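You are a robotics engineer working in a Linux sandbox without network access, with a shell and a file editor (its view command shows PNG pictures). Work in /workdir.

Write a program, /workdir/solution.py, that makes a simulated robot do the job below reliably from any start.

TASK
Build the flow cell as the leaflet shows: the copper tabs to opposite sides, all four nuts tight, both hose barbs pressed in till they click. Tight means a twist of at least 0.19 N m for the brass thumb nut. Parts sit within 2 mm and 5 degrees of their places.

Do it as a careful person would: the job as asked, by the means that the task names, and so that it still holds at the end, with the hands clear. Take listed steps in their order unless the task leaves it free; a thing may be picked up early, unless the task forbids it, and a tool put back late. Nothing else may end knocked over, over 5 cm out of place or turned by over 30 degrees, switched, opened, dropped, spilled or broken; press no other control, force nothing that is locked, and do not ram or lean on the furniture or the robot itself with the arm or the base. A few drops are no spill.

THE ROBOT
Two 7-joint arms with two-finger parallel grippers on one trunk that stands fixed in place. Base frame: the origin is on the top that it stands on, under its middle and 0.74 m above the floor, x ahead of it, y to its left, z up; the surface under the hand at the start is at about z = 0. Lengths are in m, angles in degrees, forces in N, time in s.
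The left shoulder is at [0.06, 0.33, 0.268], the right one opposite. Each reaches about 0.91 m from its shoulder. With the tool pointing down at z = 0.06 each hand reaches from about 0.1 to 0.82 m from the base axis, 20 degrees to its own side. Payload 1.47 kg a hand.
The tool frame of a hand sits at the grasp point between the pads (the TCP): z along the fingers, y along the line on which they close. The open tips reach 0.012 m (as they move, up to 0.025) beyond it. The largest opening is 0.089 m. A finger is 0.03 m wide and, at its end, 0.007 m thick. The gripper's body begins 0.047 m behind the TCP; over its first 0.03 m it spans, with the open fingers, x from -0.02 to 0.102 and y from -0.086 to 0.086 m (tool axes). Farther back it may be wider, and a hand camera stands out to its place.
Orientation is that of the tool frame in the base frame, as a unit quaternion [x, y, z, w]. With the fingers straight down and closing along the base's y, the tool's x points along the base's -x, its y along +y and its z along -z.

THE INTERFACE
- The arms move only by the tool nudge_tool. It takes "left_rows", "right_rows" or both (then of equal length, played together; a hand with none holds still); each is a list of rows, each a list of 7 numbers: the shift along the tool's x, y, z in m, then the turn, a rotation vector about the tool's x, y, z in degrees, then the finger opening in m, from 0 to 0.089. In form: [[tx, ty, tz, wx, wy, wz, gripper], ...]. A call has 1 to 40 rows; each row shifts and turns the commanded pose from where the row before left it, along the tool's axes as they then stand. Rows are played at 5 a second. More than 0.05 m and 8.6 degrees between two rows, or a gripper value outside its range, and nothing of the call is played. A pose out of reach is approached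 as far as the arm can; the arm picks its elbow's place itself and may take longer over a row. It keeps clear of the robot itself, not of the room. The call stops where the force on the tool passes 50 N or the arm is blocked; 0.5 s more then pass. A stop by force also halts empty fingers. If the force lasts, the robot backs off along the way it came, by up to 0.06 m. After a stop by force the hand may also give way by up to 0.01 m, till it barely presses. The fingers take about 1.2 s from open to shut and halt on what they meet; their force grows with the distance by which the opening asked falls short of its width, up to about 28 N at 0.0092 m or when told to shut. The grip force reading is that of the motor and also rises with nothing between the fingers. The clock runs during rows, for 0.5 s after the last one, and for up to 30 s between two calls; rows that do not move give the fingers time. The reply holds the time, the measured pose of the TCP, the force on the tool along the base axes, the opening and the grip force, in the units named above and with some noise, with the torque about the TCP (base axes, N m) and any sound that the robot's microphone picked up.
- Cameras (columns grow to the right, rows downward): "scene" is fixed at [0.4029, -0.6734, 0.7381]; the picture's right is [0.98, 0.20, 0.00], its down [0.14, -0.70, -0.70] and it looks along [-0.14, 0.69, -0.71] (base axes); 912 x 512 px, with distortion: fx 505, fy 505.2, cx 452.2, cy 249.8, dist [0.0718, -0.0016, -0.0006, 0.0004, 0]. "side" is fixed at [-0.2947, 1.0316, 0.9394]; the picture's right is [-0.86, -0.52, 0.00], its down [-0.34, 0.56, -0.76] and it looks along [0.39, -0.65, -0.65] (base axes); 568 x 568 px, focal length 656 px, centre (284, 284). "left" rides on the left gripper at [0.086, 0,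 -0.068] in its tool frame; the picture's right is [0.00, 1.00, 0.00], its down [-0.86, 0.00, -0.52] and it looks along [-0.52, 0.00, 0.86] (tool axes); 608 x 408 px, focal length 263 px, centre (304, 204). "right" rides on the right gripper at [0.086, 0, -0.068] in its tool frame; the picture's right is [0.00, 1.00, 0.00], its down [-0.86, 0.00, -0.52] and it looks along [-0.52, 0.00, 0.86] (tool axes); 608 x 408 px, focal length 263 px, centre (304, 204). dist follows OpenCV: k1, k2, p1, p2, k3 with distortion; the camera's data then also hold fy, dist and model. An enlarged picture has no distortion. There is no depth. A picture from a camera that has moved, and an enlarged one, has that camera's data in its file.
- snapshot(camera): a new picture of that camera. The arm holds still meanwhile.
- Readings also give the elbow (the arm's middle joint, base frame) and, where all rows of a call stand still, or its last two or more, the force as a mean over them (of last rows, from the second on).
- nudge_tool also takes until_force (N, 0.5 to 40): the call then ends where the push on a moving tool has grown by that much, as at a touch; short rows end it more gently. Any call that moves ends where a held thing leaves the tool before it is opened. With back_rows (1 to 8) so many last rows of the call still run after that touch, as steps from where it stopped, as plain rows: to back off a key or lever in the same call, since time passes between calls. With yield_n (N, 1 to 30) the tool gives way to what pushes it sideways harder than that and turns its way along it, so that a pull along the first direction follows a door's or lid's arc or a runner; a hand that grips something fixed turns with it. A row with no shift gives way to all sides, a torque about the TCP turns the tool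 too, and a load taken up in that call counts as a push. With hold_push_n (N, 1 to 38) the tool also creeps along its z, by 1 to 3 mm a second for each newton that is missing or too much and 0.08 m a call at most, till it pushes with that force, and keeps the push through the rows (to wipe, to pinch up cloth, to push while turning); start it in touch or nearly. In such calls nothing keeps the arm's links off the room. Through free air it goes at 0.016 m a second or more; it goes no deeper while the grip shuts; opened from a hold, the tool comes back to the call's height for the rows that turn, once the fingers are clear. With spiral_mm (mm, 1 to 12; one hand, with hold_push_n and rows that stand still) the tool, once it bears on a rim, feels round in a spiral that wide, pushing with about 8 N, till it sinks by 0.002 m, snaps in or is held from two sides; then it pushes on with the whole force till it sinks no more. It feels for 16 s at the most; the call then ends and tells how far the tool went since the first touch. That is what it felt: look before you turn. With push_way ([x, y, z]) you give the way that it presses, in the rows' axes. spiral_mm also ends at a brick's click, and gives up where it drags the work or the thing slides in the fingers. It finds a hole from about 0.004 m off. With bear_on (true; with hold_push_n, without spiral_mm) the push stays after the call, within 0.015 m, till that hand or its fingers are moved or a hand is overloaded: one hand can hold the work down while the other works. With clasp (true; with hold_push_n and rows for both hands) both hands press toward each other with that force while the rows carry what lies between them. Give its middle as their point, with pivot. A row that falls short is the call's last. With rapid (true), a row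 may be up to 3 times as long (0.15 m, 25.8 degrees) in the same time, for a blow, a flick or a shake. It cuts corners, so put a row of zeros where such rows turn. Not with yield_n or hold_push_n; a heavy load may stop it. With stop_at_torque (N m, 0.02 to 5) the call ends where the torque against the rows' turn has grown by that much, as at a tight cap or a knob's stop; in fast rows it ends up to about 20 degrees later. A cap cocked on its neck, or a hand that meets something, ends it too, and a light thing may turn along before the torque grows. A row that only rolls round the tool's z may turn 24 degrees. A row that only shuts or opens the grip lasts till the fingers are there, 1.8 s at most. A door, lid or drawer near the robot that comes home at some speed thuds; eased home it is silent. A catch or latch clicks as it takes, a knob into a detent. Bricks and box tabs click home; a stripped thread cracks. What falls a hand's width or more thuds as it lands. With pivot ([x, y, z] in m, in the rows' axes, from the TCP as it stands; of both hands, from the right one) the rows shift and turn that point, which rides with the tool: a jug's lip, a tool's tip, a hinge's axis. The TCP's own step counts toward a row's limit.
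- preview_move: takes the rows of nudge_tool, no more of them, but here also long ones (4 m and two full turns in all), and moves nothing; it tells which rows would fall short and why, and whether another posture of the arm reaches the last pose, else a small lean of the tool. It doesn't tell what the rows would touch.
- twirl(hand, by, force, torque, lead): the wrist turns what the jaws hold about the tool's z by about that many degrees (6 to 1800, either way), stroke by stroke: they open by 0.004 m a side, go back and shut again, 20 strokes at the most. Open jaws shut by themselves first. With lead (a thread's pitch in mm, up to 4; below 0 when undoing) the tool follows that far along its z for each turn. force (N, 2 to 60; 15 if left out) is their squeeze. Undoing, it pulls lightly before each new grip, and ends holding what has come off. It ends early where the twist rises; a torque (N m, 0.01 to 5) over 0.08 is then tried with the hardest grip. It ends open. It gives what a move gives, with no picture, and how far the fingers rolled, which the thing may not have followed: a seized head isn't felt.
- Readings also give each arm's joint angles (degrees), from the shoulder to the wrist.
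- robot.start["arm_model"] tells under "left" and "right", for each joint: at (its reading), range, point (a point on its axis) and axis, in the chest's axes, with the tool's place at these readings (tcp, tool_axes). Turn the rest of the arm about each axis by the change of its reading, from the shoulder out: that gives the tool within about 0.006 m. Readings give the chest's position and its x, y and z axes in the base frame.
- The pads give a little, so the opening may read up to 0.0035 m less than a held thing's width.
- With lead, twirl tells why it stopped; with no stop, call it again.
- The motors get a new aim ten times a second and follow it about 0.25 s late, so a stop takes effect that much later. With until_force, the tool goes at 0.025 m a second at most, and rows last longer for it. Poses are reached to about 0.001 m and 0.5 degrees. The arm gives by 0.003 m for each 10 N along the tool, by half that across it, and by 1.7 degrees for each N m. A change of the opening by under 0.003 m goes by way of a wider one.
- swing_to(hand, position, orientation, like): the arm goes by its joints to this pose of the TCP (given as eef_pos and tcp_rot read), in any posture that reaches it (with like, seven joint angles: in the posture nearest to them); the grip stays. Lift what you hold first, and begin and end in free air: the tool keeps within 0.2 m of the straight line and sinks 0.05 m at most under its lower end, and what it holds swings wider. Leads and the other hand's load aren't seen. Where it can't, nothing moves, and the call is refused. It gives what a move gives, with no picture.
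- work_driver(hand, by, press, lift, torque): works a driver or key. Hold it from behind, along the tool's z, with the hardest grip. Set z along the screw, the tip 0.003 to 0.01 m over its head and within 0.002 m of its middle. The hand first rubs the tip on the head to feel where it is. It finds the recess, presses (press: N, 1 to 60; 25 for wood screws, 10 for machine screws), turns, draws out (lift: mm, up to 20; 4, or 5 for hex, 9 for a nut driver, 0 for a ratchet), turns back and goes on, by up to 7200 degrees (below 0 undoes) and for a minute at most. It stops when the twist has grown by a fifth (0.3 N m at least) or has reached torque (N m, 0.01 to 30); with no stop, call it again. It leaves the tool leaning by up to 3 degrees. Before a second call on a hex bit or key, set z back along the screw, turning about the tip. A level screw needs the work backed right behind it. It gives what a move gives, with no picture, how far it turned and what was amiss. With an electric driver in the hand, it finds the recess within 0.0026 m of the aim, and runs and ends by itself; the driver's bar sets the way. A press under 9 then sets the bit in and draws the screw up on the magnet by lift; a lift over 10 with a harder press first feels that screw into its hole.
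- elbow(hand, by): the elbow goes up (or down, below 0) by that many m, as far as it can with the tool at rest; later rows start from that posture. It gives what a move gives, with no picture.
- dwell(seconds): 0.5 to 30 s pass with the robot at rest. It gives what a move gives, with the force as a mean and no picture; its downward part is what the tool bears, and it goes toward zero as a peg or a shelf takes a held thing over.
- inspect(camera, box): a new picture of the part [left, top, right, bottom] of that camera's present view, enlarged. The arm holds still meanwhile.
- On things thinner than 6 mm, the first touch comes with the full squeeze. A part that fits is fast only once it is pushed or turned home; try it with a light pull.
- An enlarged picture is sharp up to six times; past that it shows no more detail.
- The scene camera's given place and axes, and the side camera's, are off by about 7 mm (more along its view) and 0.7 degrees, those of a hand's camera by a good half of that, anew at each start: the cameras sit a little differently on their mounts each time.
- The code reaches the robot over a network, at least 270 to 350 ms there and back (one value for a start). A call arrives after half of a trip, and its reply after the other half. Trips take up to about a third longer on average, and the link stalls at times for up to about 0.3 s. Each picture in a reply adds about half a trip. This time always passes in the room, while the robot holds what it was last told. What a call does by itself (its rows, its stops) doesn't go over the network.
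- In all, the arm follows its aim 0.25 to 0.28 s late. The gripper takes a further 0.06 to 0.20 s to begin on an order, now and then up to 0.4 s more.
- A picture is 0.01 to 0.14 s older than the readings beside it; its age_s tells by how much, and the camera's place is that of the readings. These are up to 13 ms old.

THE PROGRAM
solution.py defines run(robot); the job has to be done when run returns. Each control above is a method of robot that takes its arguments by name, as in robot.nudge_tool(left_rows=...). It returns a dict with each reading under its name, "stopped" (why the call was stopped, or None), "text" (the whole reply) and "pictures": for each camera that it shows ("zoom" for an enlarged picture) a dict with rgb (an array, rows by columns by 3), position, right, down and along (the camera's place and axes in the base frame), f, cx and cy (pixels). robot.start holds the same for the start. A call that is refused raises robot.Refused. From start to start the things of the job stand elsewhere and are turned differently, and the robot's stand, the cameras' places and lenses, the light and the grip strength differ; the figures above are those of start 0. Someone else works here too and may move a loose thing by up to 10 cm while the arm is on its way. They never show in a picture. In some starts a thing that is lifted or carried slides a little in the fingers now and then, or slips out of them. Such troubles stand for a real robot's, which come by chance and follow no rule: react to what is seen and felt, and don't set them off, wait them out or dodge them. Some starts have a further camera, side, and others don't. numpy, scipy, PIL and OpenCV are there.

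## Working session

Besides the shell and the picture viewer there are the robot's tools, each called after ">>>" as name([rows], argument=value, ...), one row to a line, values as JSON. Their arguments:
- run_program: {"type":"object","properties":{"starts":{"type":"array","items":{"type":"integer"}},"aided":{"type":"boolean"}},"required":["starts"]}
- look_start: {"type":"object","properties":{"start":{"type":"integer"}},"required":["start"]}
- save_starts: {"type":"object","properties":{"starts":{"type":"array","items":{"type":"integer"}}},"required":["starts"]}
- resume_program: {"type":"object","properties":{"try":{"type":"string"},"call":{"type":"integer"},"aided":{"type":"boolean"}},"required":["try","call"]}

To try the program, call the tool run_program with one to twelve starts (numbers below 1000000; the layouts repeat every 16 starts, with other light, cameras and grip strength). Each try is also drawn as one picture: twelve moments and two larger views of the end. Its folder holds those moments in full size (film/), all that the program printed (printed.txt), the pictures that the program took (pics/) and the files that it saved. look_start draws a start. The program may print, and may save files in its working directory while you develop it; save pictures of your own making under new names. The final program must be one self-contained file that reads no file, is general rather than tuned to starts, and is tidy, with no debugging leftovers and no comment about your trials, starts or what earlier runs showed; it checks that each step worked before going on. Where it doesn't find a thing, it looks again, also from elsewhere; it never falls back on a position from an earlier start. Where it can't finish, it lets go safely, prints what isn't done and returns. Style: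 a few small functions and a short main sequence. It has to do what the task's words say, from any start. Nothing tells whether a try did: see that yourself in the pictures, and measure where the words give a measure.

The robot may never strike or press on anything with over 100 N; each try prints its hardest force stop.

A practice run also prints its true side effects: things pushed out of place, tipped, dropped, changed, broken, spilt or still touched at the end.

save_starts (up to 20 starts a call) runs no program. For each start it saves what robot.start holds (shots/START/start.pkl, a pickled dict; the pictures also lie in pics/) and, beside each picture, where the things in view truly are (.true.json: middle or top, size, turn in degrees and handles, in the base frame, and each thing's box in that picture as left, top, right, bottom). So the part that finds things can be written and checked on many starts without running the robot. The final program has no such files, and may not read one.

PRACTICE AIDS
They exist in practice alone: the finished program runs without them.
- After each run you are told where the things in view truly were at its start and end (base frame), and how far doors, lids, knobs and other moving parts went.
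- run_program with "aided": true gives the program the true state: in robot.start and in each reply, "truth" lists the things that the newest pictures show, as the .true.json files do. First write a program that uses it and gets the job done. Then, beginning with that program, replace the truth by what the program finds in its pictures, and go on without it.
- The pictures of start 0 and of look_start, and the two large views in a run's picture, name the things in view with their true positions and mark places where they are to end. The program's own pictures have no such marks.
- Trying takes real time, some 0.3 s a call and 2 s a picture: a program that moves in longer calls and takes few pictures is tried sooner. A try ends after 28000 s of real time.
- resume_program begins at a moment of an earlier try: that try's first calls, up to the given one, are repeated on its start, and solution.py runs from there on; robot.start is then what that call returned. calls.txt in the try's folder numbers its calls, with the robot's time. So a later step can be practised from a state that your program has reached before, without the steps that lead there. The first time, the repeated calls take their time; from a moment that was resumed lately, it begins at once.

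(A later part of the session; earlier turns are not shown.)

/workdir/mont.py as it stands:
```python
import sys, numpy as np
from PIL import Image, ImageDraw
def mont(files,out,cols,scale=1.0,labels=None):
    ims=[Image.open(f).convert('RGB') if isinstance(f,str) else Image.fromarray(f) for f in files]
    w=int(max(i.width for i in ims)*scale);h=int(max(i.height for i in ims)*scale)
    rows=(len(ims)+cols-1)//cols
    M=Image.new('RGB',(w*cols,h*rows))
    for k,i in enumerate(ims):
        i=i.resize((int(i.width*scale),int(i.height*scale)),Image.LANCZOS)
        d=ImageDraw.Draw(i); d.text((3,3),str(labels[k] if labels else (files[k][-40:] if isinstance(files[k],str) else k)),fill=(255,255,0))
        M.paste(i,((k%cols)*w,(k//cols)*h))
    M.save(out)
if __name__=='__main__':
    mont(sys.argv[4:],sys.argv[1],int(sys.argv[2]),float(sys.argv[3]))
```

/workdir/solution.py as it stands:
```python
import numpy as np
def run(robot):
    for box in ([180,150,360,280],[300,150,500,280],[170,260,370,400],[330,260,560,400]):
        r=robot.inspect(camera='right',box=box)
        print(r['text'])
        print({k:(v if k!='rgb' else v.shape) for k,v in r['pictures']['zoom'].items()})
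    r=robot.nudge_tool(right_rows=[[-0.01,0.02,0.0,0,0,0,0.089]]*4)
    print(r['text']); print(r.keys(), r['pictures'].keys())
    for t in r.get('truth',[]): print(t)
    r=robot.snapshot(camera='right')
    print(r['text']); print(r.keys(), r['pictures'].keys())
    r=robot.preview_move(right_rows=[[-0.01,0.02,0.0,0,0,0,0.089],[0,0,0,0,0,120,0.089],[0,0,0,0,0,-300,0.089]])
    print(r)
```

View /workdir/v/a.png

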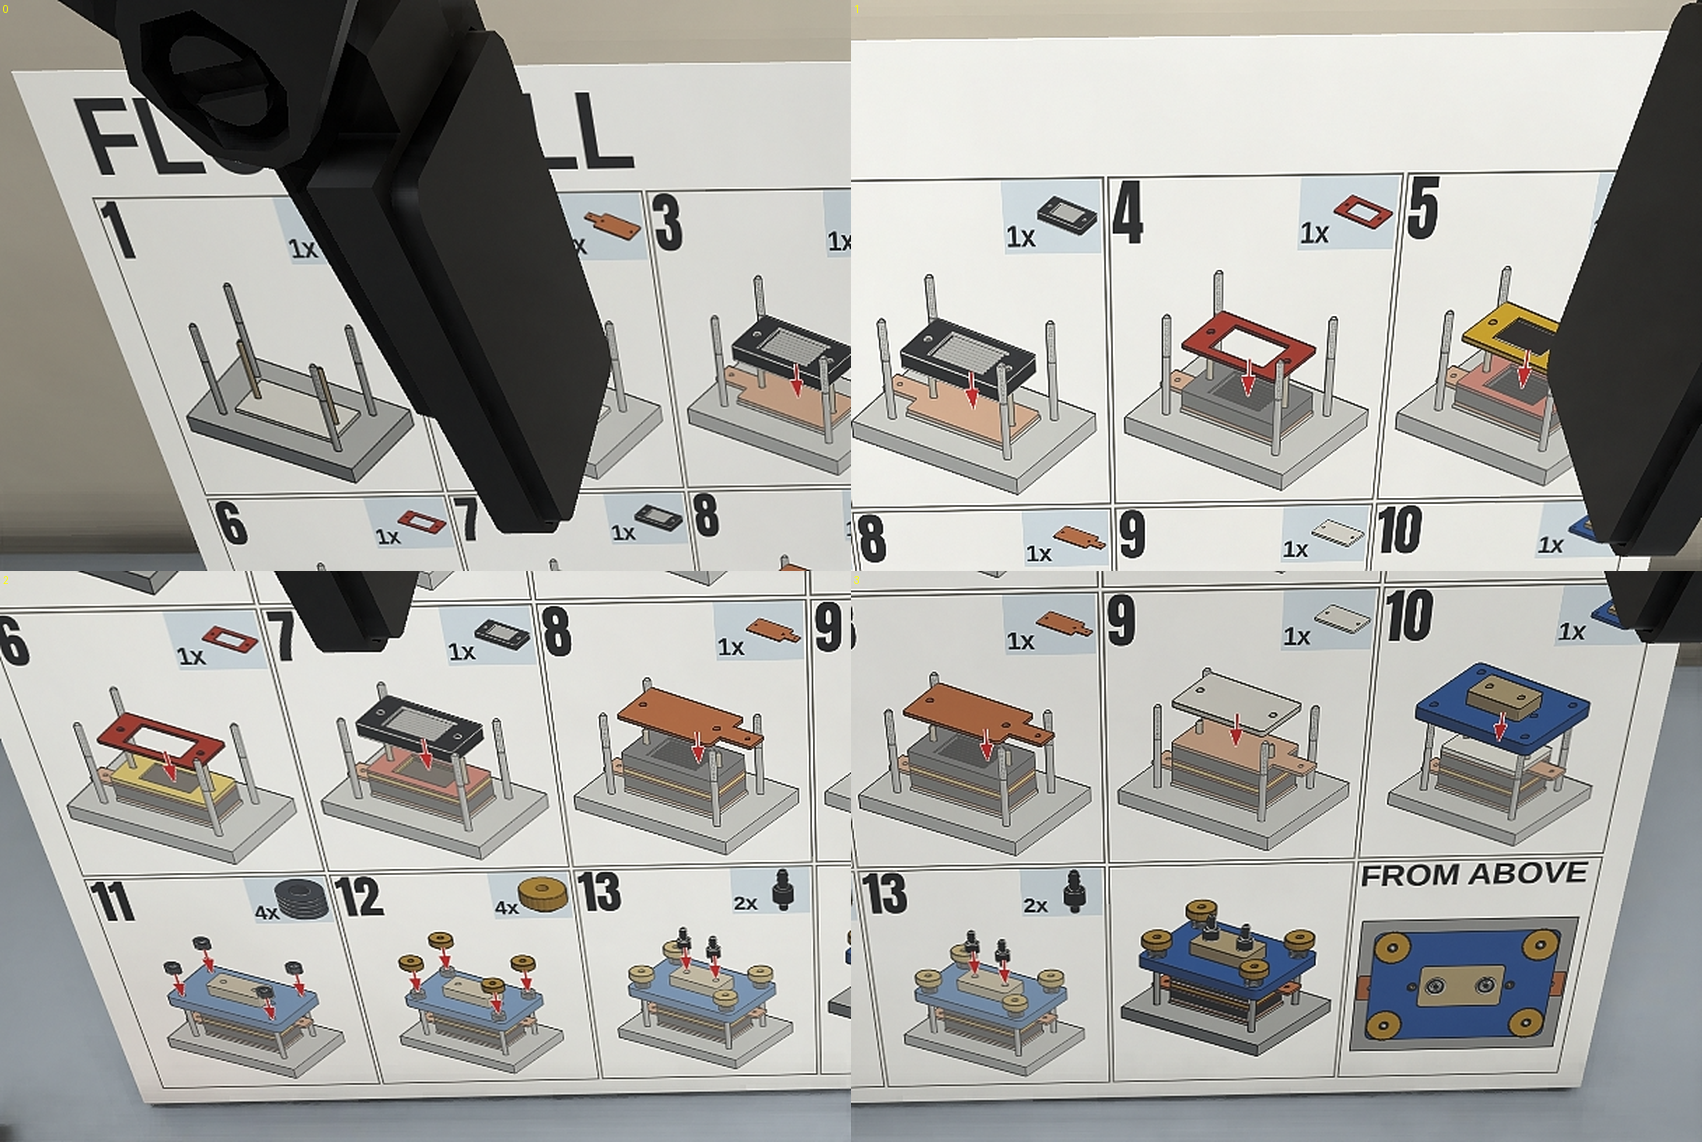

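```bash
cd /workdir; python3 - <<'E'
import pickle
for s in range(16):
    d=pickle.load(open(f'shots/{s}/start.pkl','rb'))
    print(s,[(c,p['rgb'].shape[:2],p['f'],'D' if 'dist' in p else '') for c,p in d['pictures'].items()], d['left_joint angles'],d['right_joint angles'])
E
cat > lib0.py <<'E'
import numpy as np, pickle
from scipy.spatial.transform import Rotation as Rot
def down(yaw=0,pitch=0):
    return Rot.from_euler('z',yaw,degrees=True).as_matrix()@np.diag([-1.,1,-1])@Rot.from_euler('y',pitch,degrees=True).as_matrix()
CAM=np.array([0.086,0,-0.068])
class Bot:
    def __init__(s,robot):
        s.r=robot; s.last=dict(robot.start); s.grip={'left':.089,'right':.089}; s.log=[]
    def pose(s,h): return np.array(s.last[h+'_eef_pos']),Rot.from_quat(s.last[h+'_tcp_rot']).as_matrix()
    def rows(s,h,p,R,g,step=.04):
        p0,R0=s.pose(h); w=Rot.from_matrix(R0.T@R).as_rotvec()
        n=int(max(1,np.ceil(np.linalg.norm(p-p0)/step),np.ceil(np.degrees(np.linalg.norm(w))/8)))
        rows=[];Rk=R0
        for k in range(n):
            rows.append([*map(float,Rk.T@(p-p0)/n),*map(float,np.degrees(w)/n),g]); Rk=Rk@Rot.from_rotvec(w/n).as_matrix()
        return rows
    def call(s,name,**kw):
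        r=getattr(s.r,name)(**kw); s.last.update({k:v for k,v in r.items() if k!='pictures'}); return r
    def go(s,h,p,R,g=None,step=.04,still=0,**kw):
        if g is not None: s.grip[h]=g
        p=np.array(p,float)
        rows=s.rows(h,p,R,s.grip[h],step)+[[0,0,0,0,0,0,s.grip[h]]]*still
        while rows:
            r=s.call('nudge_tool',**{h+'_rows':rows[:40]},**kw); rows=rows[40:]
            if r['stopped']: break
        q,Q=s.pose(h)
        extra={k:v for k,v in r.items() if not k.startswith(('left_','right_','chest')) and k not in('text','truth','pictures') and 'allow' not in k and v is not None}
        print('go',h,np.round(p,4),'err mm',np.round((q-p)*1e3,1),'deg',np.round(Rot.from_matrix(Q@R.T).as_rotvec(degrees=True),2),'F',s.last[h+'_ft_force'],'w',s.last[h+'_gripper_width'],s.last[h+'_gripper_force'],'J',s.last[h+'_joint angles'],extra)
        return r
    def aim(s,h,target,yaw,pitch,dist,**kw):
        R=down(yaw,pitch); al=R@np.array([-.5168,0,.8561]); c=np.array(target)-al*dist
        return s.go(h,c-R@CAM,R,**kw)
    def snap(s,h,zoom=1,c=(304,204),tag=''):
        if zoom==1: p=s.r.snapshot(camera=h)['pictures'][h]
        else: p=s.r.inspect(camera=h,box=[c[0]-304/zoom,c[1]-204/zoom,c[0]+304/zoom,c[1]+204/zoom])['pictures']['zoom']
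        return p
E
cat lib0.py > solution.py; cat >> solution.py <<'E'
def run(robot):
    b=Bot(robot)
    b.go('right',[0.35,-0.35,0.33],down())
    p,R=b.pose('right'); b.go('right',p,R); b.go('right',[0.35,-0.35,0.33],down()); b.go('right',[0.35,-0.35,0.33],down())
    B=[0.31,0.11,0.04]
    b.aim('left',B,0,31,0.3); b.snap('left'); b.snap('left',3)
    for yaw in (0,-45,-90,-135):
        b.aim('left',B,yaw,0,0.24); b.snap('left',2.5)
    b.aim('left',B,-90,-25,0.24); b.snap('left',2.5)
    b.aim('left',B,0,-25,0.24); b.snap('left',2.5)
E
```

```text
0 [('scene', (512, 912), 505.0, 'D'), ('right', (408, 608), 263.4, ''), ('left', (408, 608), 263.4, ''), ('side', (568, 568), 656.2, '')] [-60.8, -14.8, 38.4, 112.6, 9.3, 79.2, 154.9] [33.9, 11.2, 8.2, 86.5, -1.6, 82.4, -137.8]
1 [('scene', (512, 912), 685.9, 'D'), ('right', (408, 608), 263.4, ''), ('left', (408, 608), 263.4, ''), ('side', (568, 568), 735.6, '')] [-87.4, -13.6, -1.3, 129.1, -0.3, 64.5, 91.5] [36.8, 14.8, 7.5, 94.7, -2.0, 70.6, -135.4]
2 [('scene', (512, 912), 693.4, 'D'), ('right', (408, 608), 263.4, ''), ('left', (408, 608), 263.4, ''), ('side', (568, 568), 581.9, '')] [-70.7, -14.4, -0.8, 126.6, -0.2, 67.8, 108.6] [30.4, 10.5, 10.8, 100.4, -2.1, 69.3, -138.2]
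3 [('scene', (512, 912), 598.9, 'D'), ('right', (408, 608), 263.4, ''), ('left', (408, 608), 263.4, ''), ('side', (568, 568), 606.8, '')] [25.6, 11.0, 17.3, 90.2, -3.3, 79.3, -136.8] [-70.3, -13.8, 2.5, 128.7, 0.7, 65.0, 111.9]
4 [('scene', (512, 912), 577.9, 'D'), ('right', (408, 608), 263.4, ''), ('left', (408, 608), 263.4, ''), ('side', (568, 568), 609.2, '')] [88.1, -48.4, -60.5, 123.7, -40.7, 86.5, -138.3] [79.7, -22.2, -49.4, 125.3, -17.7, 70.6, -141.4]
5 [('scene', (512, 912), 684.1, 'D'), ('right', (408, 608), 263.4, ''), ('left', (408, 608), 263.4, ''), ('side', (568, 568), 780.3, '')] [-57.0, -19.0, 30.3, 125.1, 10.0, 71.7, 148.8] [45.2, 4.7, 4.2, 93.4, -0.3, 81.9, -130.6]
6 [('scene', (512, 912), 693.4, 'D'), ('right', (408, 608), 263.4, ''), ('left', (408, 608), 263.4, ''), ('side', (568, 568), 717.3, '')] [28.1, -4.8, 1.8, 116.1, 0.2, 68.7, -150.1] [74.1, -38.7, -55.4, 127.1, -31.6, 79.2, -147.9]
7 [('scene', (512, 912), 693.4, 'D'), ('right', (408, 608), 263.4, ''), ('left', (408, 608), 263.4, ''), ('side', (568, 568), 675.7, '')] [40.6, -6.6, -11.5, 119.1, -1.4, 67.4, -150.2] [75.9, -38.6, -43.4, 123.7, -25.5, 86.8, -139.0]
8 [('scene', (512, 912), 496.6, 'D'), ('right', (408, 608), 263.4, ''), ('left', (408, 608), 263.4, ''), ('side', (568, 568), 710.7, '')] [-86.7, -15.0, -1.8, 112.3, -0.5, 82.7, 91.6] [39.6, 15.5, 5.2, 91.0, -1.4, 73.6, -135.1]
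9 [('scene', (512, 912), 589.3, 'D'), ('right', (408, 608), 263.4, ''), ('left', (408, 608), 263.4, ''), ('side', (568, 568), 520.9, '')] [-43.2, -24.7, 11.2, 122.8, 4.7, 81.5, 146.3] [31.8, 11.4, 10.5, 96.0, -2.1, 72.8, -137.4]
10 [('scene', (512, 912), 607.8, 'D'), ('right', (408, 608), 263.4, ''), ('left', (408, 608), 263.4, ''), ('side', (568, 568), 780.3, '')] [60.9, -49.0, -34.2, 128.9, -25.1, 94.3, -145.1] [32.9, 11.3, 9.4, 85.7, -1.9, 83.1, -137.7]
11 [('scene', (512, 912), 693.4, 'D'), ('right', (408, 608), 263.4, ''), ('left', (408, 608), 263.4, ''), ('side', (568, 568), 661.2, '')] [27.1, -5.6, 2.3, 115.8, 0.2, 69.8, -150.6] [75.7, -40.5, -42.1, 122.0, -25.8, 90.3, -139.0]
12 [('scene', (512, 912), 693.4, 'D'), ('right', (408, 608), 263.4, ''), ('left', (408, 608), 263.4, ''), ('side', (568, 568), 770.8, '')] [60.6, -20.1, -21.3, 117.2, -7.3, 81.8, -138.5] [62.5, -30.9, -25.0, 125.4, -12.6, 83.2, -137.8]
13 [('scene', (512, 912), 693.4, 'D'), ('right', (408, 608), 263.4, ''), ('left', (408, 608), 263.4, ''), ('side', (568, 568), 712.0, '')] [39.8, -12.3, -13.4, 120.6, -3.0, 71.4, -152.3] [48.0, -18.4, -11.0, 119.6, -3.5, 78.5, -141.7]
14 [('scene', (512, 912), 693.4, 'D'), ('right', (408, 608), 263.4, ''), ('left', (408, 608), 263.4, ''), ('side', (568, 568), 730.0, '')] [-86.6, -15.0, -1.9, 112.3, -0.5, 82.7, 91.6] [44.7, 5.7, 5.3, 101.9, -0.5, 72.4, -129.9]
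15 [('scene', (512, 912), 505.9, 'D'), ('right', (408, 608), 263.4, ''), ('left', (408, 608), 263.4, ''), ('side', (568, 568), 540.5, '')] [-88.0, -14.2, -0.8, 127.1, -0.2, 67.2, 91.4] [43.3, 3.6, 5.5, 97.2, -0.4, 79.2, -131.2]
```

>>> run_program(starts=[0])

```text
start 0: the program ran to its end; ended at 26 s after 19 calls; force stops 0; side effects: none; picture: runs/003_start0/film.png
truly, at the start (base frame, m): current collector middle [0.458, 0.421, 0.016], turned -2.0 degrees; graphite plate middle [0.34, 0.547, 0.006], turned 158.0 degrees; gasket middle [0.438, 0.251, 0.015], turned -2.0 degrees; membrane frame middle [0.179, 0.512, 0.016], turned 13.0 degrees; gasket middle [0.237, 0.264, 0.015], turned 13.0 degrees; graphite plate middle [0.595, 0.442, 0.006], turned -164.0 degrees; current collector middle [0.456, 0.336, 0.016], turned -2.0 degrees; insulator plate middle [0.198, 0.429, 0.017], turned 13.0 degrees; end plate middle [0.155, -0.167, 0.013], turned 130.0 degrees; spring washer middle [0.467, 0.172, 0.004], turned -32.0 degrees; spring washer middle [0.488, 0.011, 0.004], turned -104.0 degrees; spring washer middle [0.493, -0.073, 0.004], turned -111.0 degrees; spring washer middle [0.25, -0.038, 0.004], turned -32.0 degrees; brass thumb nut middle [0.413, 0.136, 0.007], turned 14.0 degrees; brass thumb nut middle [0.354, 0.204, 0.007], turned -172.0 degrees; brass thumb nut middle [0.423, 0.084, 0.007], turned 14.0 degrees
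truly, at the end (base frame, m): current collector middle [0.458, 0.421, 0.016], turned -2.0 degrees; graphite plate middle [0.34, 0.547, 0.006], turned 158.0 degrees; gasket middle [0.438, 0.251, 0.015], turned -2.0 degrees; membrane frame middle [0.179, 0.512, 0.016], turned 13.0 degrees; gasket middle [0.237, 0.264, 0.015], turned 13.0 degrees; graphite plate middle [0.595, 0.442, 0.006], turned -164.0 degrees; current collector middle [0.456, 0.336, 0.016], turned -2.0 degrees; insulator plate middle [0.198, 0.429, 0.017], turned 13.0 degrees; end plate middle [0.155, -0.167, 0.013], turned 130.0 degrees; spring washer middle [0.467, 0.172, 0.004], turned -32.0 degrees; spring washer middle [0.488, 0.011, 0.004], turned -104.0 degrees; spring washer middle [0.493, -0.073, 0.004], turned -111.0 degrees; spring washer middle [0.25, -0.038, 0.004], turned -32.0 degrees; brass thumb nut middle [0.413, 0.136, 0.007], turned 14.0 degrees; brass thumb nut middle [0.354, 0.204, 0.007], turned -172.0 degrees; brass thumb nut middle [0.423, 0.084, 0.007], turned 14.0 degrees
go right [ 0.35 -0.35  0.33] err mm [-0.7  1.7  0.2] deg [0.11 0.   0.  ] F [0.2, 0.9, -0.5] w 0.0888 0.0 J [23.8, -39.9, -18.8, 132.3, -11.9, 86.0, -170.1] {'time': 2.9}
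go right [ 0.3493 -0.3483  0.3302] err mm [ 0.  -0.1 -0.1] deg [-0.11  0.    0.  ] F [0.4, 0.2, -0.1] w 0.0888 0.0 J [23.7, -39.8, -18.8, 132.3, -11.9, 86.1, -170.1] {'time': 3.9}
go right [ 0.35 -0.35  0.33] err mm [ 0.9 -0.2  0.5] deg [0. 0. 0.] F [-0.7, 0.0, -0.1] w 0.0888 0.1 J [25.9, -40.1, -20.5, 132.0, -13.0, 86.3, -169.2] {'time': 4.9}
go right [ 0.35 -0.35  0.33] err mm [-0.3 -0.3  0.2] deg [0. 0. 0.] F [0.2, -0.2, 0.7] w 0.0888 0.0 J [27.6, -40.7, -21.5, 132.2, -13.9, 86.6, -168.2] {'time': 6.0}
go left [0.3481 0.11   0.2374] err mm [ 1.9 -0.8 -0.3] deg [ 0.3  0.1 -0.2] F [0.6, -0.1, 0.3] w 0.0888 0.0 J [-75.6, -42.7, 82.8, 109.4, 40.3, 111.5, 175.4] {'time': 8.8}
go left [0.272  0.11   0.1775] err mm [-0.9  0.3 -0.2] deg [-0.34 -0.23  0.34] F [0.6, 0.4, 0.2] w 0.0888 0.1 J [-32.8, -76.2, 60.2, 147.6, 58.1, 93.1, 175.3] {'time': 11.3}
go left [0.2831 0.1369 0.1775] err mm [-0.2 -0.3 -0.3] deg [ 0.    0.   -0.28] F [-0.6, -1.1, -0.2] w 0.0888 0.1 J [-29.2, -66.1, 57.7, 150.1, 51.0, 83.9, 130.5] {'time': 13.9}
go left [0.31   0.148  0.1775] err mm [-0.7  1.3  0.2] deg [-0.16  0.16  0.16] F [-0.2, 0.0, 0.2] w 0.0888 0.1 J [-27.8, -53.2, 55.5, 149.2, 43.5, 73.8, 88.4] {'time': 16.4}
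go left [0.3369 0.1369 0.1775] err mm [ 0.6 -1.2  0.3] deg [ 0.19 -0.17 -0.33] F [0.2, -0.2, 0.5] w 0.0888 0.1 J [-25.9, -40.2, 55.6, 145.2, 35.7, 65.0, 50.0] {'time': 18.9}
go left [0.31   0.2026 0.1485] err mm [-0.6  0.5  0.4] deg [-0.15 -0.07  0.43] F [0.3, 0.4, 0.1] w 0.0888 0.0 J [-28.3, -46.1, 36.8, 163.6, 55.8, 69.5, 62.1] {'time': 21.6}
go left [0.2174 0.11   0.1485] err mm [56.5 58.4 -0.5] deg [  0.09   0.13 -56.07] F [-0.3, 0.0, -0.7] w 0.0888 0.1 J [24.0, -60.8, 12.0, 180.9, 32.3, 40.4, 134.6] {'time': 24.9, 'left hand out of reach, approached as far as the arm can': "row 5 (row 5: the arm would meet the robot's body; short by 0.006 m and 4.0 degrees)"}
```

```bash
cd /workdir; python3 mont.py v/a.png 3 1 $(ls runs/003_start0/pics/*.png | grep -v /000_)
```

```text
(no output)
```

View /workdir/v/a.png

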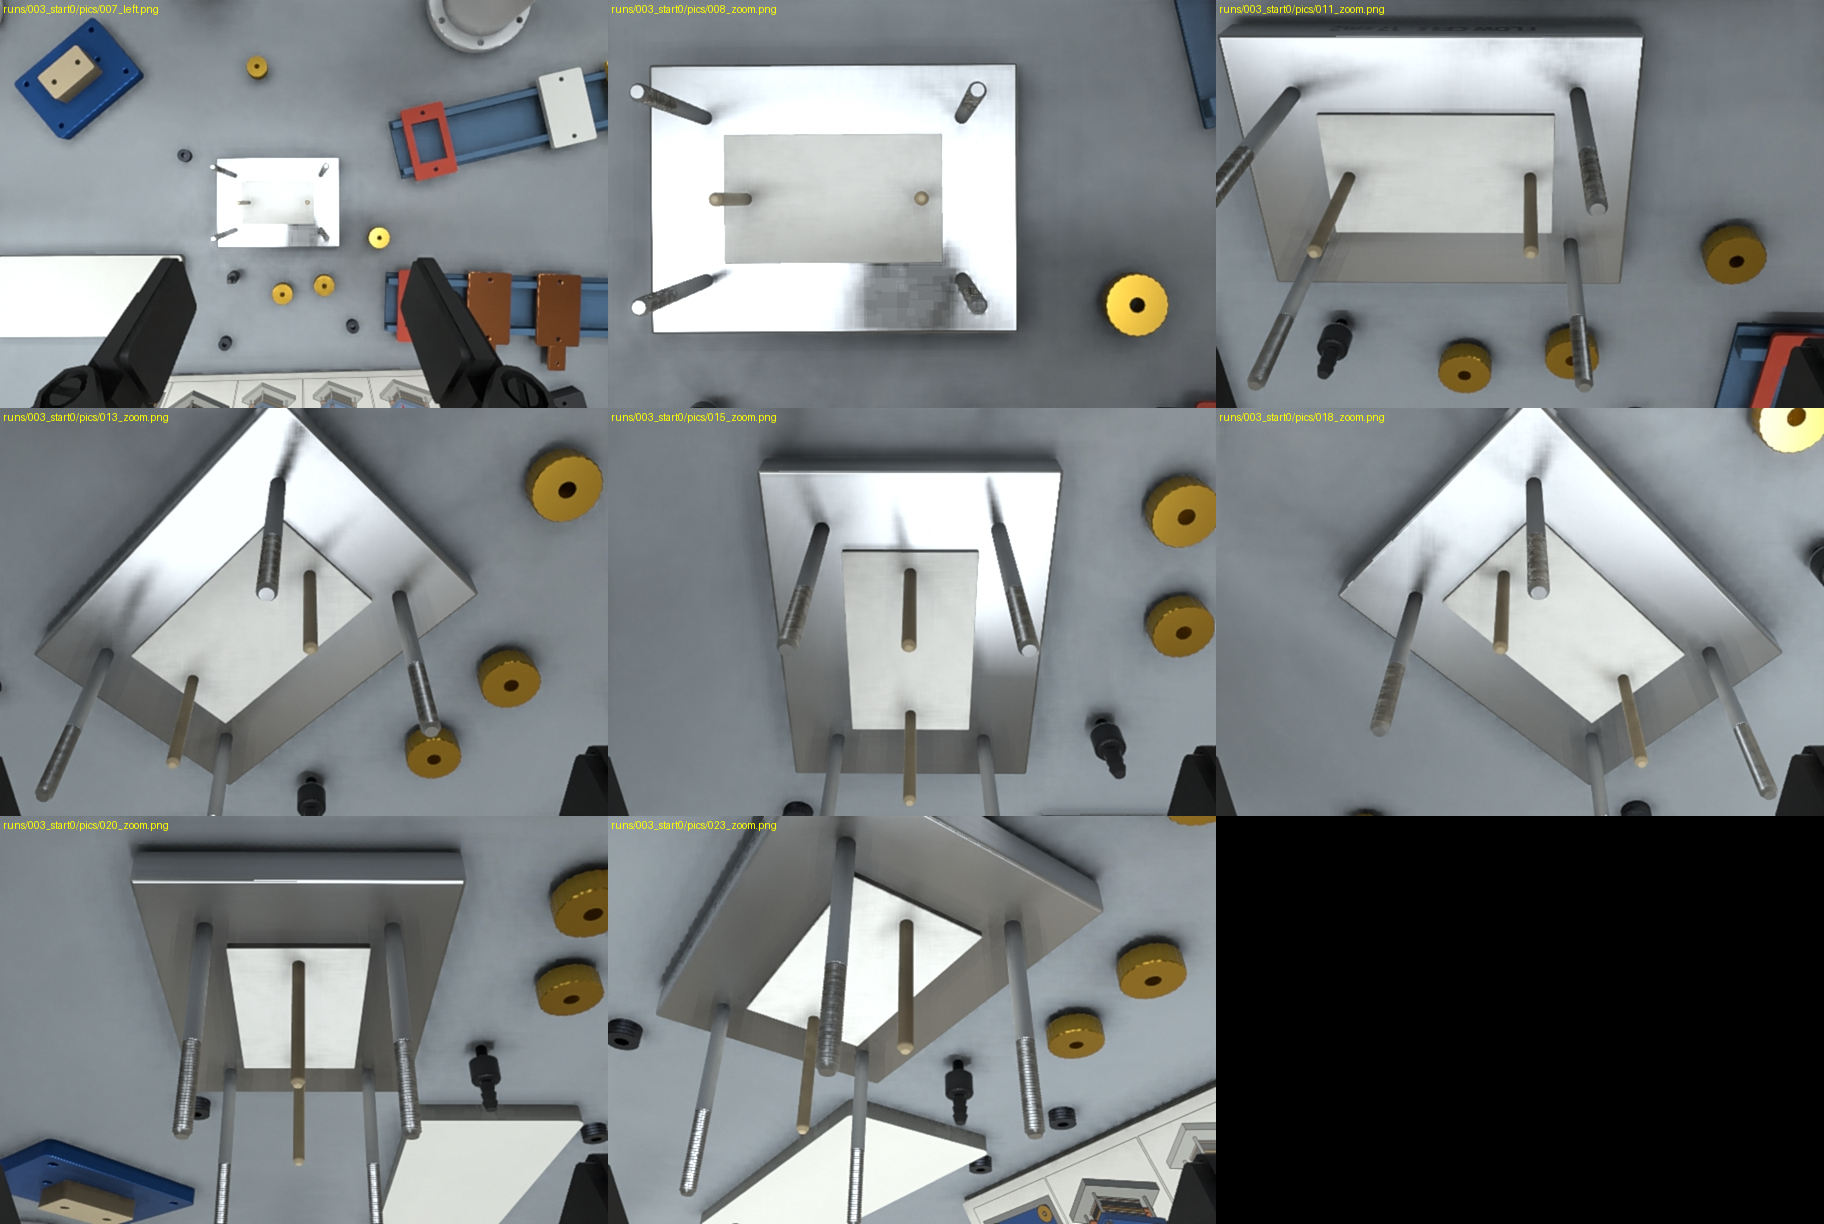

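```bash
cd /workdir; cat lib0.py > solution.py; cat >> solution.py <<'E'
import time
def prev(b,h,poses):
    p0,R0=b.pose(h); rows=[]
    for p,R in poses:
        p=np.array(p,float)
        rows.append([*map(float,R0.T@(p-p0)),*map(float,Rot.from_matrix(R0.T@R).as_rotvec(degrees=True)),0.06]); p0,R0=p,R
    return b.r.preview_move(**{h+'_rows':rows})['text']
def run(robot):
    b=Bot(robot)
    def sw(h,p,R,**kw):
        try:
            r=b.call('swing_to',hand=h,position=list(map(float,p)),orientation=list(map(float,Rot.from_matrix(R).as_quat())),**kw)
            print('swing',h,p,r['time'],r[h+'_eef_pos'],r[h+'_joint angles'],r['stopped'])
        except robot.Refused as e: print('refused',h,p,e)
    sw('right',[0.2,-0.6,0.3],down(-60),like=[-60,-20,0,120,0,70,0])
    sw('left',[0.35,0.33,0.25],down(180),like=[0,-20,0,120,0,70,0])
    t0=time.time()
    for r in (0.10,0.125,0.15,0.175,0.2,0.23):
        for yaw in (0,45,90,135,180,-135,-90,-45):
            R=down(yaw); 
            print('L r',r,'yaw',yaw,prev(b,'left',[([0.35,0.33,0.15],R),([0.06+r,0.33,0.15],R),([0.06+r,0.33,0.02],R)])[:330])
    print(time.time()-t0)
    sw('left',[0.06,0.73,0.35],down(-90),like=[-90,-20,0,120,0,70,0])
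    sw('right',[0.4,0.0,0.25],down(180),like=[40,0,0,100,0,70,0])
    for p in ([.171,.28],[.176,.45],[.13,.401],[.174,.454],[.189,.409],[.3,.46],[.25,.5],[.4,.42],[.2,.53]):
        for yaw in (0,90,180,-90):
            R=down(yaw); 
            print('R',p,'yaw',yaw,prev(b,'right',[([0.35,0.2,0.15],R),([*p,0.15],R),([*p,0.02],R)])[:330])
E
cat > ba0.py <<'E'
import numpy as np, json
from scipy.optimize import least_squares
from scipy.spatial.transform import Rotation as Rot
D='runs/003_start0/pics/'
obs={'008':((608,0),dict(b0=(651,66),b1=(1016,64),b2=(1017,330),b3=(652,332),p0=(724,135),p1=(941,134),p2=(942,262),p3=(725,263),s0=(637,91),s1=(978,90),s2=(979,306),s3=(639,307),g0=(715,199),g1=(921,199))),
'011':((1216,0),dict(b0=(1219,37),b1=(1643,37),b2=(1621,282),b3=(1277,282),p0=(1317,114),p1=(1555,114),p2=(1552,233),g0=(1313,253),g1=(1531,253),s1=(1597,209),s2=(1584,386),s3=(1255,383),k=(1325,376))),
'013':((0,408),dict(p2=(372,599),p3=(226,723),p0=(132,656),g1=(311,649),g0=(173,764),s1=(266,594),s2=(431,729),s0=(43,794),b0=(35,653),b2=(477,593))),
'015':((608,408),dict(b1=(760,472),b2=(1062,472),b0=(794,773),b3=(1025,773),p1=(842,550),p2=(978,550),p3=(969,729),p0=(852,729),g1=(908,647),g0=(909,801),s2=(1030,651),s1=(786,647),k=(1118,775))),
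'018':((1216,408),dict(b1=(1339,595),b3=(1782,652),p1=(1443,600),p3=(1685,655),p0=(1592,723),g1=(1501,649),g0=(1642,763),s2=(1538,592),s1=(1379,730),s3=(1769,793))),
'020':((0,816),dict(b1=(132,881),b2=(465,882),p1=(227,948),p2=(369,948),p3=(355,1068),p0=(245,1068),g1=(298,1085),g0=(298,1163),s1=(182,1136),s2=(413,1136),k=(490,1109)))}
names=sorted({n for o in obs.values() for n in o[1]})
cams={k:json.load(open(D+k+'_zoom.json')) for k in obs}
def res(x):
    out=[]
    for k,(off,o) in obs.items():
        c=cams[k];R=np.array([c['right'],c['down'],c['along']]).T
        t=np.array(c['position'])+R@x[:3]; R=R@Rot.from_rotvec(x[3:6]).as_matrix()
        for n,uv in o.items():
            i=names.index(n);q=R.T@(x[6+3*i:9+3*i]-t)
            out+=[c['f']*q[0]/q[2]+c['cx']-(uv[0]-off[0]),c['f']*q[1]/q[2]+c['cy']-(uv[1]-off[1])]
    return np.r_[out,x[:3]/.02,x[3:6]/.03]
x0=np.r_[np.zeros(6),np.tile([.3,.1,.03],len(names))]
r=least_squares(res,x0,loss='soft_l1');x=r.x
print('cal',x[:3]*1e3,np.degrees(x[3:6]),'rms',np.std(r.fun))
P={n:x[6+3*i:9+3*i] for i,n in enumerate(names)}
c=np.mean([P['p%d'%i] for i in range(4)],0);print(c)
for n in names: print(n,np.round((P[n]-[c[0],c[1],0])*1e3,1))
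E
python3 ba0.py
```

```text
cal [ 2.52029324 -0.21376734  2.10194924] [-0.31692572 -0.1576915  -0.01888111] rms 0.6480099263669433
[0.3092644  0.07948784 0.01818652]
b0 [-54.5 -74.   16.5]
b1 [-54.4  74.1  15. ]
b2 [54.1 74.7 15.3]
b3 [ 54.8 -74.9  14.9]
g0 [  0.1 -35.3  69.1]
g1 [ 0.  35.  68.9]
k [ 90.3 -54.1  35.8]
p0 [-25.8 -44.1  18.8]
p1 [-26.   43.8  17.2]
p2 [25.6 44.3 18.1]
p3 [ 26.2 -44.1  18.7]
s0 [-33.2 -52.9  94. ]
s1 [-33.2  52.1  94.8]
s2 [33.2 52.2 94.6]
s3 [ 33.4 -52.6  93.9]
```

>>> run_program(starts=[10])

```text
start 10: the program ran to its end; ended at 40 s after 88 calls; force stops 0; side effects: none; picture: runs/004_start10/film.png
truly, at the start (base frame, m): current collector middle [0.4, 0.502, 0.016], turned 0.0 degrees; graphite plate middle [0.43, 0.224, 0.006], turned -98.0 degrees; gasket middle [0.386, 0.332, 0.015], turned 0.0 degrees; membrane frame middle [0.179, 0.535, 0.016], turned -2.0 degrees; gasket middle [0.171, 0.28, 0.015], turned -2.0 degrees; graphite plate middle [0.13, 0.651, 0.006], turned -3.0 degrees; current collector middle [0.4, 0.417, 0.016], turned 0.0 degrees; insulator plate middle [0.176, 0.45, 0.017], turned -2.0 degrees; end plate middle [0.283, -0.001, 0.013], turned 161.0 degrees; spring washer middle [0.472, -0.243, 0.004], turned -10.0 degrees; spring washer middle [0.478, 0.364, 0.004], turned 83.0 degrees; spring washer middle [0.459, 0.049, 0.015], turned 87.0 degrees; spring washer middle [0.594, -0.139, 0.004], turned 14.0 degrees; brass thumb nut middle [0.432, -0.285, 0.007], turned 12.0 degrees; brass thumb nut middle [0.452, -0.108, 0.018], turned 24.0 degrees; brass thumb nut middle [0.498, 0.035, 0.007], turned -163.0 degrees
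truly, at the end (base frame, m): current collector middle [0.4, 0.502, 0.016], turned 0.0 degrees; graphite plate middle [0.43, 0.224, 0.006], turned -98.0 degrees; gasket middle [0.386, 0.332, 0.015], turned 0.0 degrees; membrane frame middle [0.179, 0.535, 0.016], turned -2.0 degrees; gasket middle [0.171, 0.28, 0.015], turned -2.0 degrees; graphite plate middle [0.13, 0.651, 0.006], turned -3.0 degrees; current collector middle [0.4, 0.417, 0.016], turned 0.0 degrees; insulator plate middle [0.176, 0.45, 0.017], turned -2.0 degrees; end plate middle [0.283, -0.001, 0.013], turned 161.0 degrees; spring washer middle [0.472, -0.243, 0.004], turned -10.0 degrees; spring washer middle [0.478, 0.364, 0.004], turned 83.0 degrees; spring washer middle [0.459, 0.049, 0.015], turned 87.0 degrees; spring washer middle [0.594, -0.139, 0.004], turned 14.0 degrees; brass thumb nut middle [0.432, -0.285, 0.007], turned 12.0 degrees; brass thumb nut middle [0.452, -0.108, 0.018], turned 24.0 degrees; brass thumb nut middle [0.498, 0.035, 0.007], turned -163.0 degrees
pose from here)
R [0.3, 0.46] yaw 180 right hand would fall short: row 2, 3 (row 2: the arm is stretched; short by 0.131 m and 0.0 degrees; no clear posture reaches the last pose from here)
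R [0.3, 0.46] yaw -90 right hand would fall short: row 2, 3 (row 2: the arm is stretched; short by 0.133 m and 0.0 degrees; no clear posture reaches the last pose from here)
R [0.25, 0.5] yaw 0 right hand would fall short: row 1, 2, 3 (row 1: the arm would meet the robot's body; short by 0.035 m and 28.0 degrees; no clear posture reaches the last pose from here)
R [0.25, 0.5] yaw 90 right hand would fall short: row 2, 3 (row 2: the arm is stretched; short by 0.171 m and 0.0 degrees; no clear posture reaches the last pose from here)
R [0.25, 0.5] yaw 180 right hand would fall short: row 2, 3 (row 2: the arm is stretched; short by 0.169 m and 0.0 degrees; no clear posture reaches the last pose from here)
R [0.25, 0.5] yaw -90 right hand would fall short: row 2, 3 (row 2: the arm is stretched; short by 0.171 m and 0.0 degrees; no clear posture reaches the last pose from here)
R [0.4, 0.42] yaw 0 right hand would fall short: row 1, 2, 3 (row 1: the arm would meet the robot's body; short by 0.035 m and 28.0 degrees; no clear posture reaches the last pose from here)
R [0.4, 0.42] yaw 90 right hand would fall short: row 2, 3 (row 2: the arm is stretched; short by 0.115 m and 0.0 degrees; no clear posture reaches the last pose from here)
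R [0.4, 0.42] yaw 180 right hand would fall short: row 2, 3 (row 2: the arm is stretched; short by 0.114 m and 0.0 degrees; no clear posture reaches the last pose from here)
R [0.4, 0.42] yaw -90 right hand would fall short: row 2, 3 (row 2: the arm is stretched; short by 0.115 m and 0.0 degrees; no clear posture reaches the last pose from here)
R [0.2, 0.53] yaw 0 right hand would fall short: row 1, 2, 3 (row 1: the arm would meet the robot's body; short by 0.035 m and 28.0 degrees; no clear posture reaches the last pose from here)
R [0.2, 0.53] yaw 90 right hand would fall short: row 2, 3 (row 2: the arm is stretched; short by 0.203 m and 0.0 degrees; no clear posture reaches the last pose from here)
R [0.2, 0.53] yaw 180 right hand would fall short: row 2, 3 (row 2: the arm is stretched; short by 0.202 m and 0.0 degrees; no clear posture reaches the last pose from here)
R [0.2, 0.53] yaw -90 right hand would fall short: row 2, 3 (row 2: the arm is stretched; short by 0.203 m and 0.0 degrees; no clear posture reaches the last pose from here)
```

```bash
cd /workdir; cat > short.sh <<'E'
sed -e 's/left hand would fall short/X/;s/right hand would fall short/X/;s/no clear posture reaches the last pose from here/NONE/;s/another posture of the arm reaches the last pose/OTHER/;s/the arm would meet the robot.s body/body/;s/(1 is at the shoulder)//;s/short by [0-9.]* m and [0-9.]* degrees;//;s/the arm is stretched/far/' "$@"
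E
bash short.sh runs/004_start10/printed.txt | head -76 | cut -c1-170
```

```text
swing right [0.2, -0.6, 0.3] 2.9 [0.1996, -0.6003, 0.2992] [34.0, -81.8, -44.4, 129.5, -51.0, 117.0, -123.4] None
swing left [0.35, 0.33, 0.25] 6.5 [0.3501, 0.3304, 0.2503] [-21.3, -38.9, 17.3, 145.4, 11.1, 72.7, -11.1] None
L r 0.1 yaw 0 X: row 2, 3 (row 2: body;  NONE)
L r 0.1 yaw 45 X: row 2, 3 (row 2: body;  NONE)
L r 0.1 yaw 90 X: row 2, 3 (row 2: body;  NONE)
L r 0.1 yaw 135 X: row 2, 3 (row 2: body;  NONE)
L r 0.1 yaw 180 X: row 2, 3 (row 2: body;  NONE; it does with the tool turned by [-21.0, 21.0, 0.0] degrees about the base axes)
L r 0.1 yaw -135 X: row 2, 3 (row 2: body;  NONE)
L r 0.1 yaw -90 X: row 2, 3 (row 2: body;  NONE)
L r 0.1 yaw -45 X: row 2, 3 (row 2: body;  NONE)
L r 0.125 yaw 0 X: row 2, 3 (row 2: body;  NONE; it does with the tool turned by [0.0, 30.0, 0.0] degrees about the base axes)
L r 0.125 yaw 45 X: row 3 (row 3: joint 2, 4 at its end ;  NONE; it does with the tool turned by [-11.0, 11.0, 0.0] degrees about the base axes)
L r 0.125 yaw 90 X: row 2, 3 (row 2: body;  NONE)
L r 0.125 yaw 135 X: row 3 (row 3: joint 2, 4 at its end ;  NONE; it does with the tool turned by [-11.0, 11.0, 0.0] degrees about the base axes)
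L r 0.125 yaw 180 X: row 3 (row 3: body;  NONE; it does with the tool turned by [-11.0, 11.0, 0.0] degrees about the base axes)
L r 0.125 yaw -135 X: row 3 (row 3: joint 2, 4 at its end ;  NONE; it does with the tool turned by [-15.0, 0.0, 0.0] degrees about the base axes)
L r 0.125 yaw -90 X: row 2, 3 (row 2: body;  NONE)
L r 0.125 yaw -45 X: row 3 (row 3: joint 4, 7 at its end ;  NONE; it does with the tool turned by [-11.0, 11.0, 0.0] degrees about the base axes)
L r 0.15 yaw 0 X: row 2, 3 (row 2: body;  NONE; it does with the tool turned by [-21.0, 21.0, 0.0] degrees about the base axes)
L r 0.15 yaw 45 X: row 3 (row 3: joint 2, 4 at its end ;  OTHER)
L r 0.15 yaw 90 X: row 3 (row 3: body;  NONE; it does with the tool turned by [0.0, 15.0, 0.0] degrees about the base axes)
L r 0.15 yaw 135 X: row 3 (row 3: joint 2, 4 at its end ;  OTHER)
L r 0.15 yaw 180 X: row 3 (row 3: joint 2, 4 at its end ;  OTHER)
L r 0.15 yaw -135 X: row 3 (row 3: joint 2, 4 at its end ;  OTHER)
L r 0.15 yaw -90 X: row 3 (row 3: body;  NONE; it does with the tool turned by [0.0, 15.0, 0.0] degrees about the base axes)
L r 0.15 yaw -45 X: row 3 (row 3: joint 4, 7 at its end ;  OTHER)
L r 0.175 yaw 0 X: row 3 (row 3: body;  NONE; it does with the tool turned by [-11.0, 11.0, 0.0] degrees about the base axes)
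L r 0.175 yaw 45 X: row 3 (row 3: body;  OTHER)
L r 0.175 yaw 90 X: row 3 (row 3: body;  OTHER)
L r 0.175 yaw 135 X: row 3 (row 3: body;  OTHER)
L r 0.175 yaw 180 X: row 3 (row 3: body;  OTHER)
L r 0.175 yaw -135 X: row 3 (row 3: body;  OTHER)
L r 0.175 yaw -90 X: row 3 (row 3: body;  OTHER)
L r 0.175 yaw -45 X: row 3 (row 3: joint 4, 7 at its end ;  OTHER)
L r 0.2 yaw 0 every row is in reach
L r 0.2 yaw 45 every row is in reach
L r 0.2 yaw 90 every row is in reach
L r 0.2 yaw 135 every row is in reach
L r 0.2 yaw 180 every row is in reach
L r 0.2 yaw -135 every row is in reach
L r 0.2 yaw -90 every row is in reach
L r 0.2 yaw -45 every row is in reach
L r 0.23 yaw 0 every row is in reach
L r 0.23 yaw 45 every row is in reach
L r 0.23 yaw 90 every row is in reach
L r 0.23 yaw 135 every row is in reach
L r 0.23 yaw 180 every row is in reach
L r 0.23 yaw -135 every row is in reach
L r 0.23 yaw -90 every row is in reach
L r 0.23 yaw -45 every row is in reach
49.133380651474
swing left [0.06, 0.73, 0.35] 24.2 [0.0577, 0.7303, 0.3505] [-86.7, -15.1, -3.1, 112.5, -0.8, 82.6, 0.9] None
swing right [0.4, 0.0, 0.25] 28.5 [0.4004, 0.0004, 0.25] [43.9, 0.2, 0.3, 113.0, -0.1, 66.9, 44.4] None
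R [0.171, 0.28] yaw 0 X: row 1, 2, 3 (row 1: body;  NONE; it does with the tool turned by [0.0, 30.0, 0.0] degrees about the base axes)
R [0.171, 0.28] yaw 90 X: row 2, 3 (row 2: the arm would meet the other arm;  NONE)
R [0.171, 0.28] yaw 180 X: row 2, 3 (row 2: the arm would meet the other arm;  NONE; it does with the tool turned by [15.0, 0.0, 0.0] degrees about the base axes)
R [0.171, 0.28] yaw -90 X: row 2, 3 (row 2: the arm would meet the other arm;  NONE)
R [0.176, 0.45] yaw 0 X: row 1, 2, 3 (row 1: body;  NONE)
R [0.176, 0.45] yaw 90 X: row 2, 3 (row 2: the arm would meet the other arm;  NONE)
R [0.176, 0.45] yaw 180 X: row 2, 3 (row 2: the arm would meet the other arm;  NONE)
R [0.176, 0.45] yaw -90 X: row 2, 3 (row 2: the arm would meet the other arm;  NONE)
R [0.13, 0.401] yaw 0 X: row 1, 2, 3 (row 1: body;  NONE)
R [0.13, 0.401] yaw 90 X: row 2, 3 (row 2: the arm would meet the other arm;  NONE)
R [0.13, 0.401] yaw 180 X: row 2, 3 (row 2: the arm would meet the other arm;  NONE)
R [0.13, 0.401] yaw -90 X: row 2, 3 (row 2: the arm would meet the other arm;  NONE)
R [0.174, 0.454] yaw 0 X: row 1, 2, 3 (row 1: body;  NONE)
R [0.174, 0.454] yaw 90 X: row 2, 3 (row 2: the arm would meet the other arm;  NONE)
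R [0.174, 0.454] yaw 180 X: row 2, 3 (row 2: the arm would meet the other arm;  NONE)
R [0.174, 0.454] yaw -90 X: row 2, 3 (row 2: the arm would meet the other arm;  NONE)
R [0.189, 0.409] yaw 0 X: row 1, 2, 3 (row 1: body;  NONE)
R [0.189, 0.409] yaw 90 X: row 2, 3 (row 2: the arm would meet the other arm;  NONE)
R [0.189, 0.409] yaw 180 X: row 2, 3 (row 2: the arm would meet the other arm;  NONE)
R [0.189, 0.409] yaw -90 X: row 2, 3 (row 2: the arm would meet the other arm;  NONE)
R [0.3, 0.46] yaw 0 X: row 1, 2, 3 (row 1: body;  NONE)
R [0.3, 0.46] yaw 90 X: row 2, 3 (row 2: far;  NONE)
R [0.3, 0.46] yaw 180 X: row 2, 3 (row 2: far;  NONE)
```

```bash
cd /workdir; cat > kin0.py <<'E'
import numpy as np, pickle
from scipy.spatial.transform import Rotation as Rot
def fk(m,q):
    R=np.eye(3);t=np.zeros(3);pts=[];ax=[]
    for p,a,q0,qi in zip(np.array(m['point']),np.array(m['axis']),m['at'],q):
        pts.append(R@p+t);ax.append(R@a)
        Q=Rot.from_rotvec(a/np.linalg.norm(a)*(qi-q0),degrees=True).as_matrix()
        t=t+R@(p-Q@p);R=R@Q
    return R@np.array(m['tcp'])+t+[0,0,.268],R@np.array(m['tool_axes']).T,np.array(pts),np.array(ax)
if __name__=='__main__':
  np.set_printoptions(precision=4,suppress=True,linewidth=200)
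  for s in (0,3):
    d=pickle.load(open(f'shots/{s}/start.pkl','rb'))
    for h in('left','right'):
        p,R,pts,ax=fk(d['arm_model'][h],[0,0,0,90,0,90,0]);print(h,p,R.ravel());print(np.c_[pts,ax])
  d=pickle.load(open(f'shots/10/start.pkl','rb'))
  print(fk(d['arm_model']['right'],[34.0, -81.8, -44.4, 129.5, -51.0, 117.0, -123.4])[0],[0.1996, -0.6003, 0.2992])
  print(fk(d['arm_model']['left'],[-86.7, -15.1, -3.1, 112.5, -0.8, 82.6, 0.9])[0],[0.0577, 0.7303, 0.3505])
E
python3 kin0.py
```

```text
left [0.5309 0.33   0.3917] [ 1.      0.0001 -0.0002  0.0001 -1.      0.     -0.0002 -0.     -1.    ]
[[ 0.06    0.33    0.      0.      0.     -1.    ]
 [ 0.06    0.33    0.     -0.0001  1.      0.    ]
 [ 0.06    0.33    0.293   0.     -0.     -1.    ]
 [ 0.1125  0.33    0.293  -0.      0.9999 -0.    ]
 [ 0.455   0.33    0.3705 -1.     -0.0001  0.0001]
 [ 0.455   0.33    0.3705 -0.      1.     -0.    ]
 [ 0.5309  0.33    0.2735  0.0002 -0.      1.    ]]
right [ 0.531  -0.33    0.3917] [ 1.      0.     -0.      0.     -1.     -0.0001 -0.      0.0001 -1.    ]
[[ 0.06   -0.33    0.      0.      0.      1.    ]
 [ 0.06   -0.33    0.     -0.0001  1.      0.    ]
 [ 0.06   -0.33    0.293   0.0001  0.0001  1.    ]
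 [ 0.1125 -0.33    0.293  -0.0001  1.      0.    ]
 [ 0.455  -0.33    0.3705  1.      0.0001 -0.    ]
 [ 0.455  -0.33    0.3705 -0.      1.     -0.0001]
 [ 0.531  -0.3299  0.2735 -0.     -0.0001 -1.    ]]
left [0.5309 0.33   0.3917] [ 1.      0.0001 -0.      0.0001 -1.     -0.     -0.      0.     -1.    ]
[[ 0.06    0.33    0.      0.      0.     -1.    ]
 [ 0.06    0.33    0.     -0.0001  1.      0.    ]
 [ 0.06    0.33    0.293  -0.0001  0.     -1.0001]
 [ 0.1125  0.33    0.293  -0.0001  1.     -0.    ]
 [ 0.4549  0.33    0.3705 -1.     -0.0001 -0.    ]
 [ 0.4549  0.33    0.3705 -0.      1.     -0.0001]
 [ 0.531   0.33    0.2735  0.      0.      1.    ]]
right [ 0.531  -0.33    0.3918] [ 1.      0.0001  0.0001  0.0001 -1.     -0.0001  0.0001  0.0001 -1.    ]
[[ 0.06   -0.33    0.      0.      0.      1.    ]
 [ 0.06   -0.33    0.      0.0001  1.      0.    ]
 [ 0.06   -0.33    0.293  -0.0001  0.      1.    ]
 [ 0.1125 -0.33    0.293  -0.      1.     -0.    ]
 [ 0.455  -0.33    0.3706  1.      0.      0.0001]
 [ 0.455  -0.33    0.3706 -0.0001  1.     -0.    ]
 [ 0.5309 -0.33    0.2736  0.0001 -0.0001 -1.    ]]
[ 0.1995 -0.6004  0.2994] [0.1996, -0.6003, 0.2992]
[0.0577 0.73   0.3504] [0.0577, 0.7303, 0.3505]
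```

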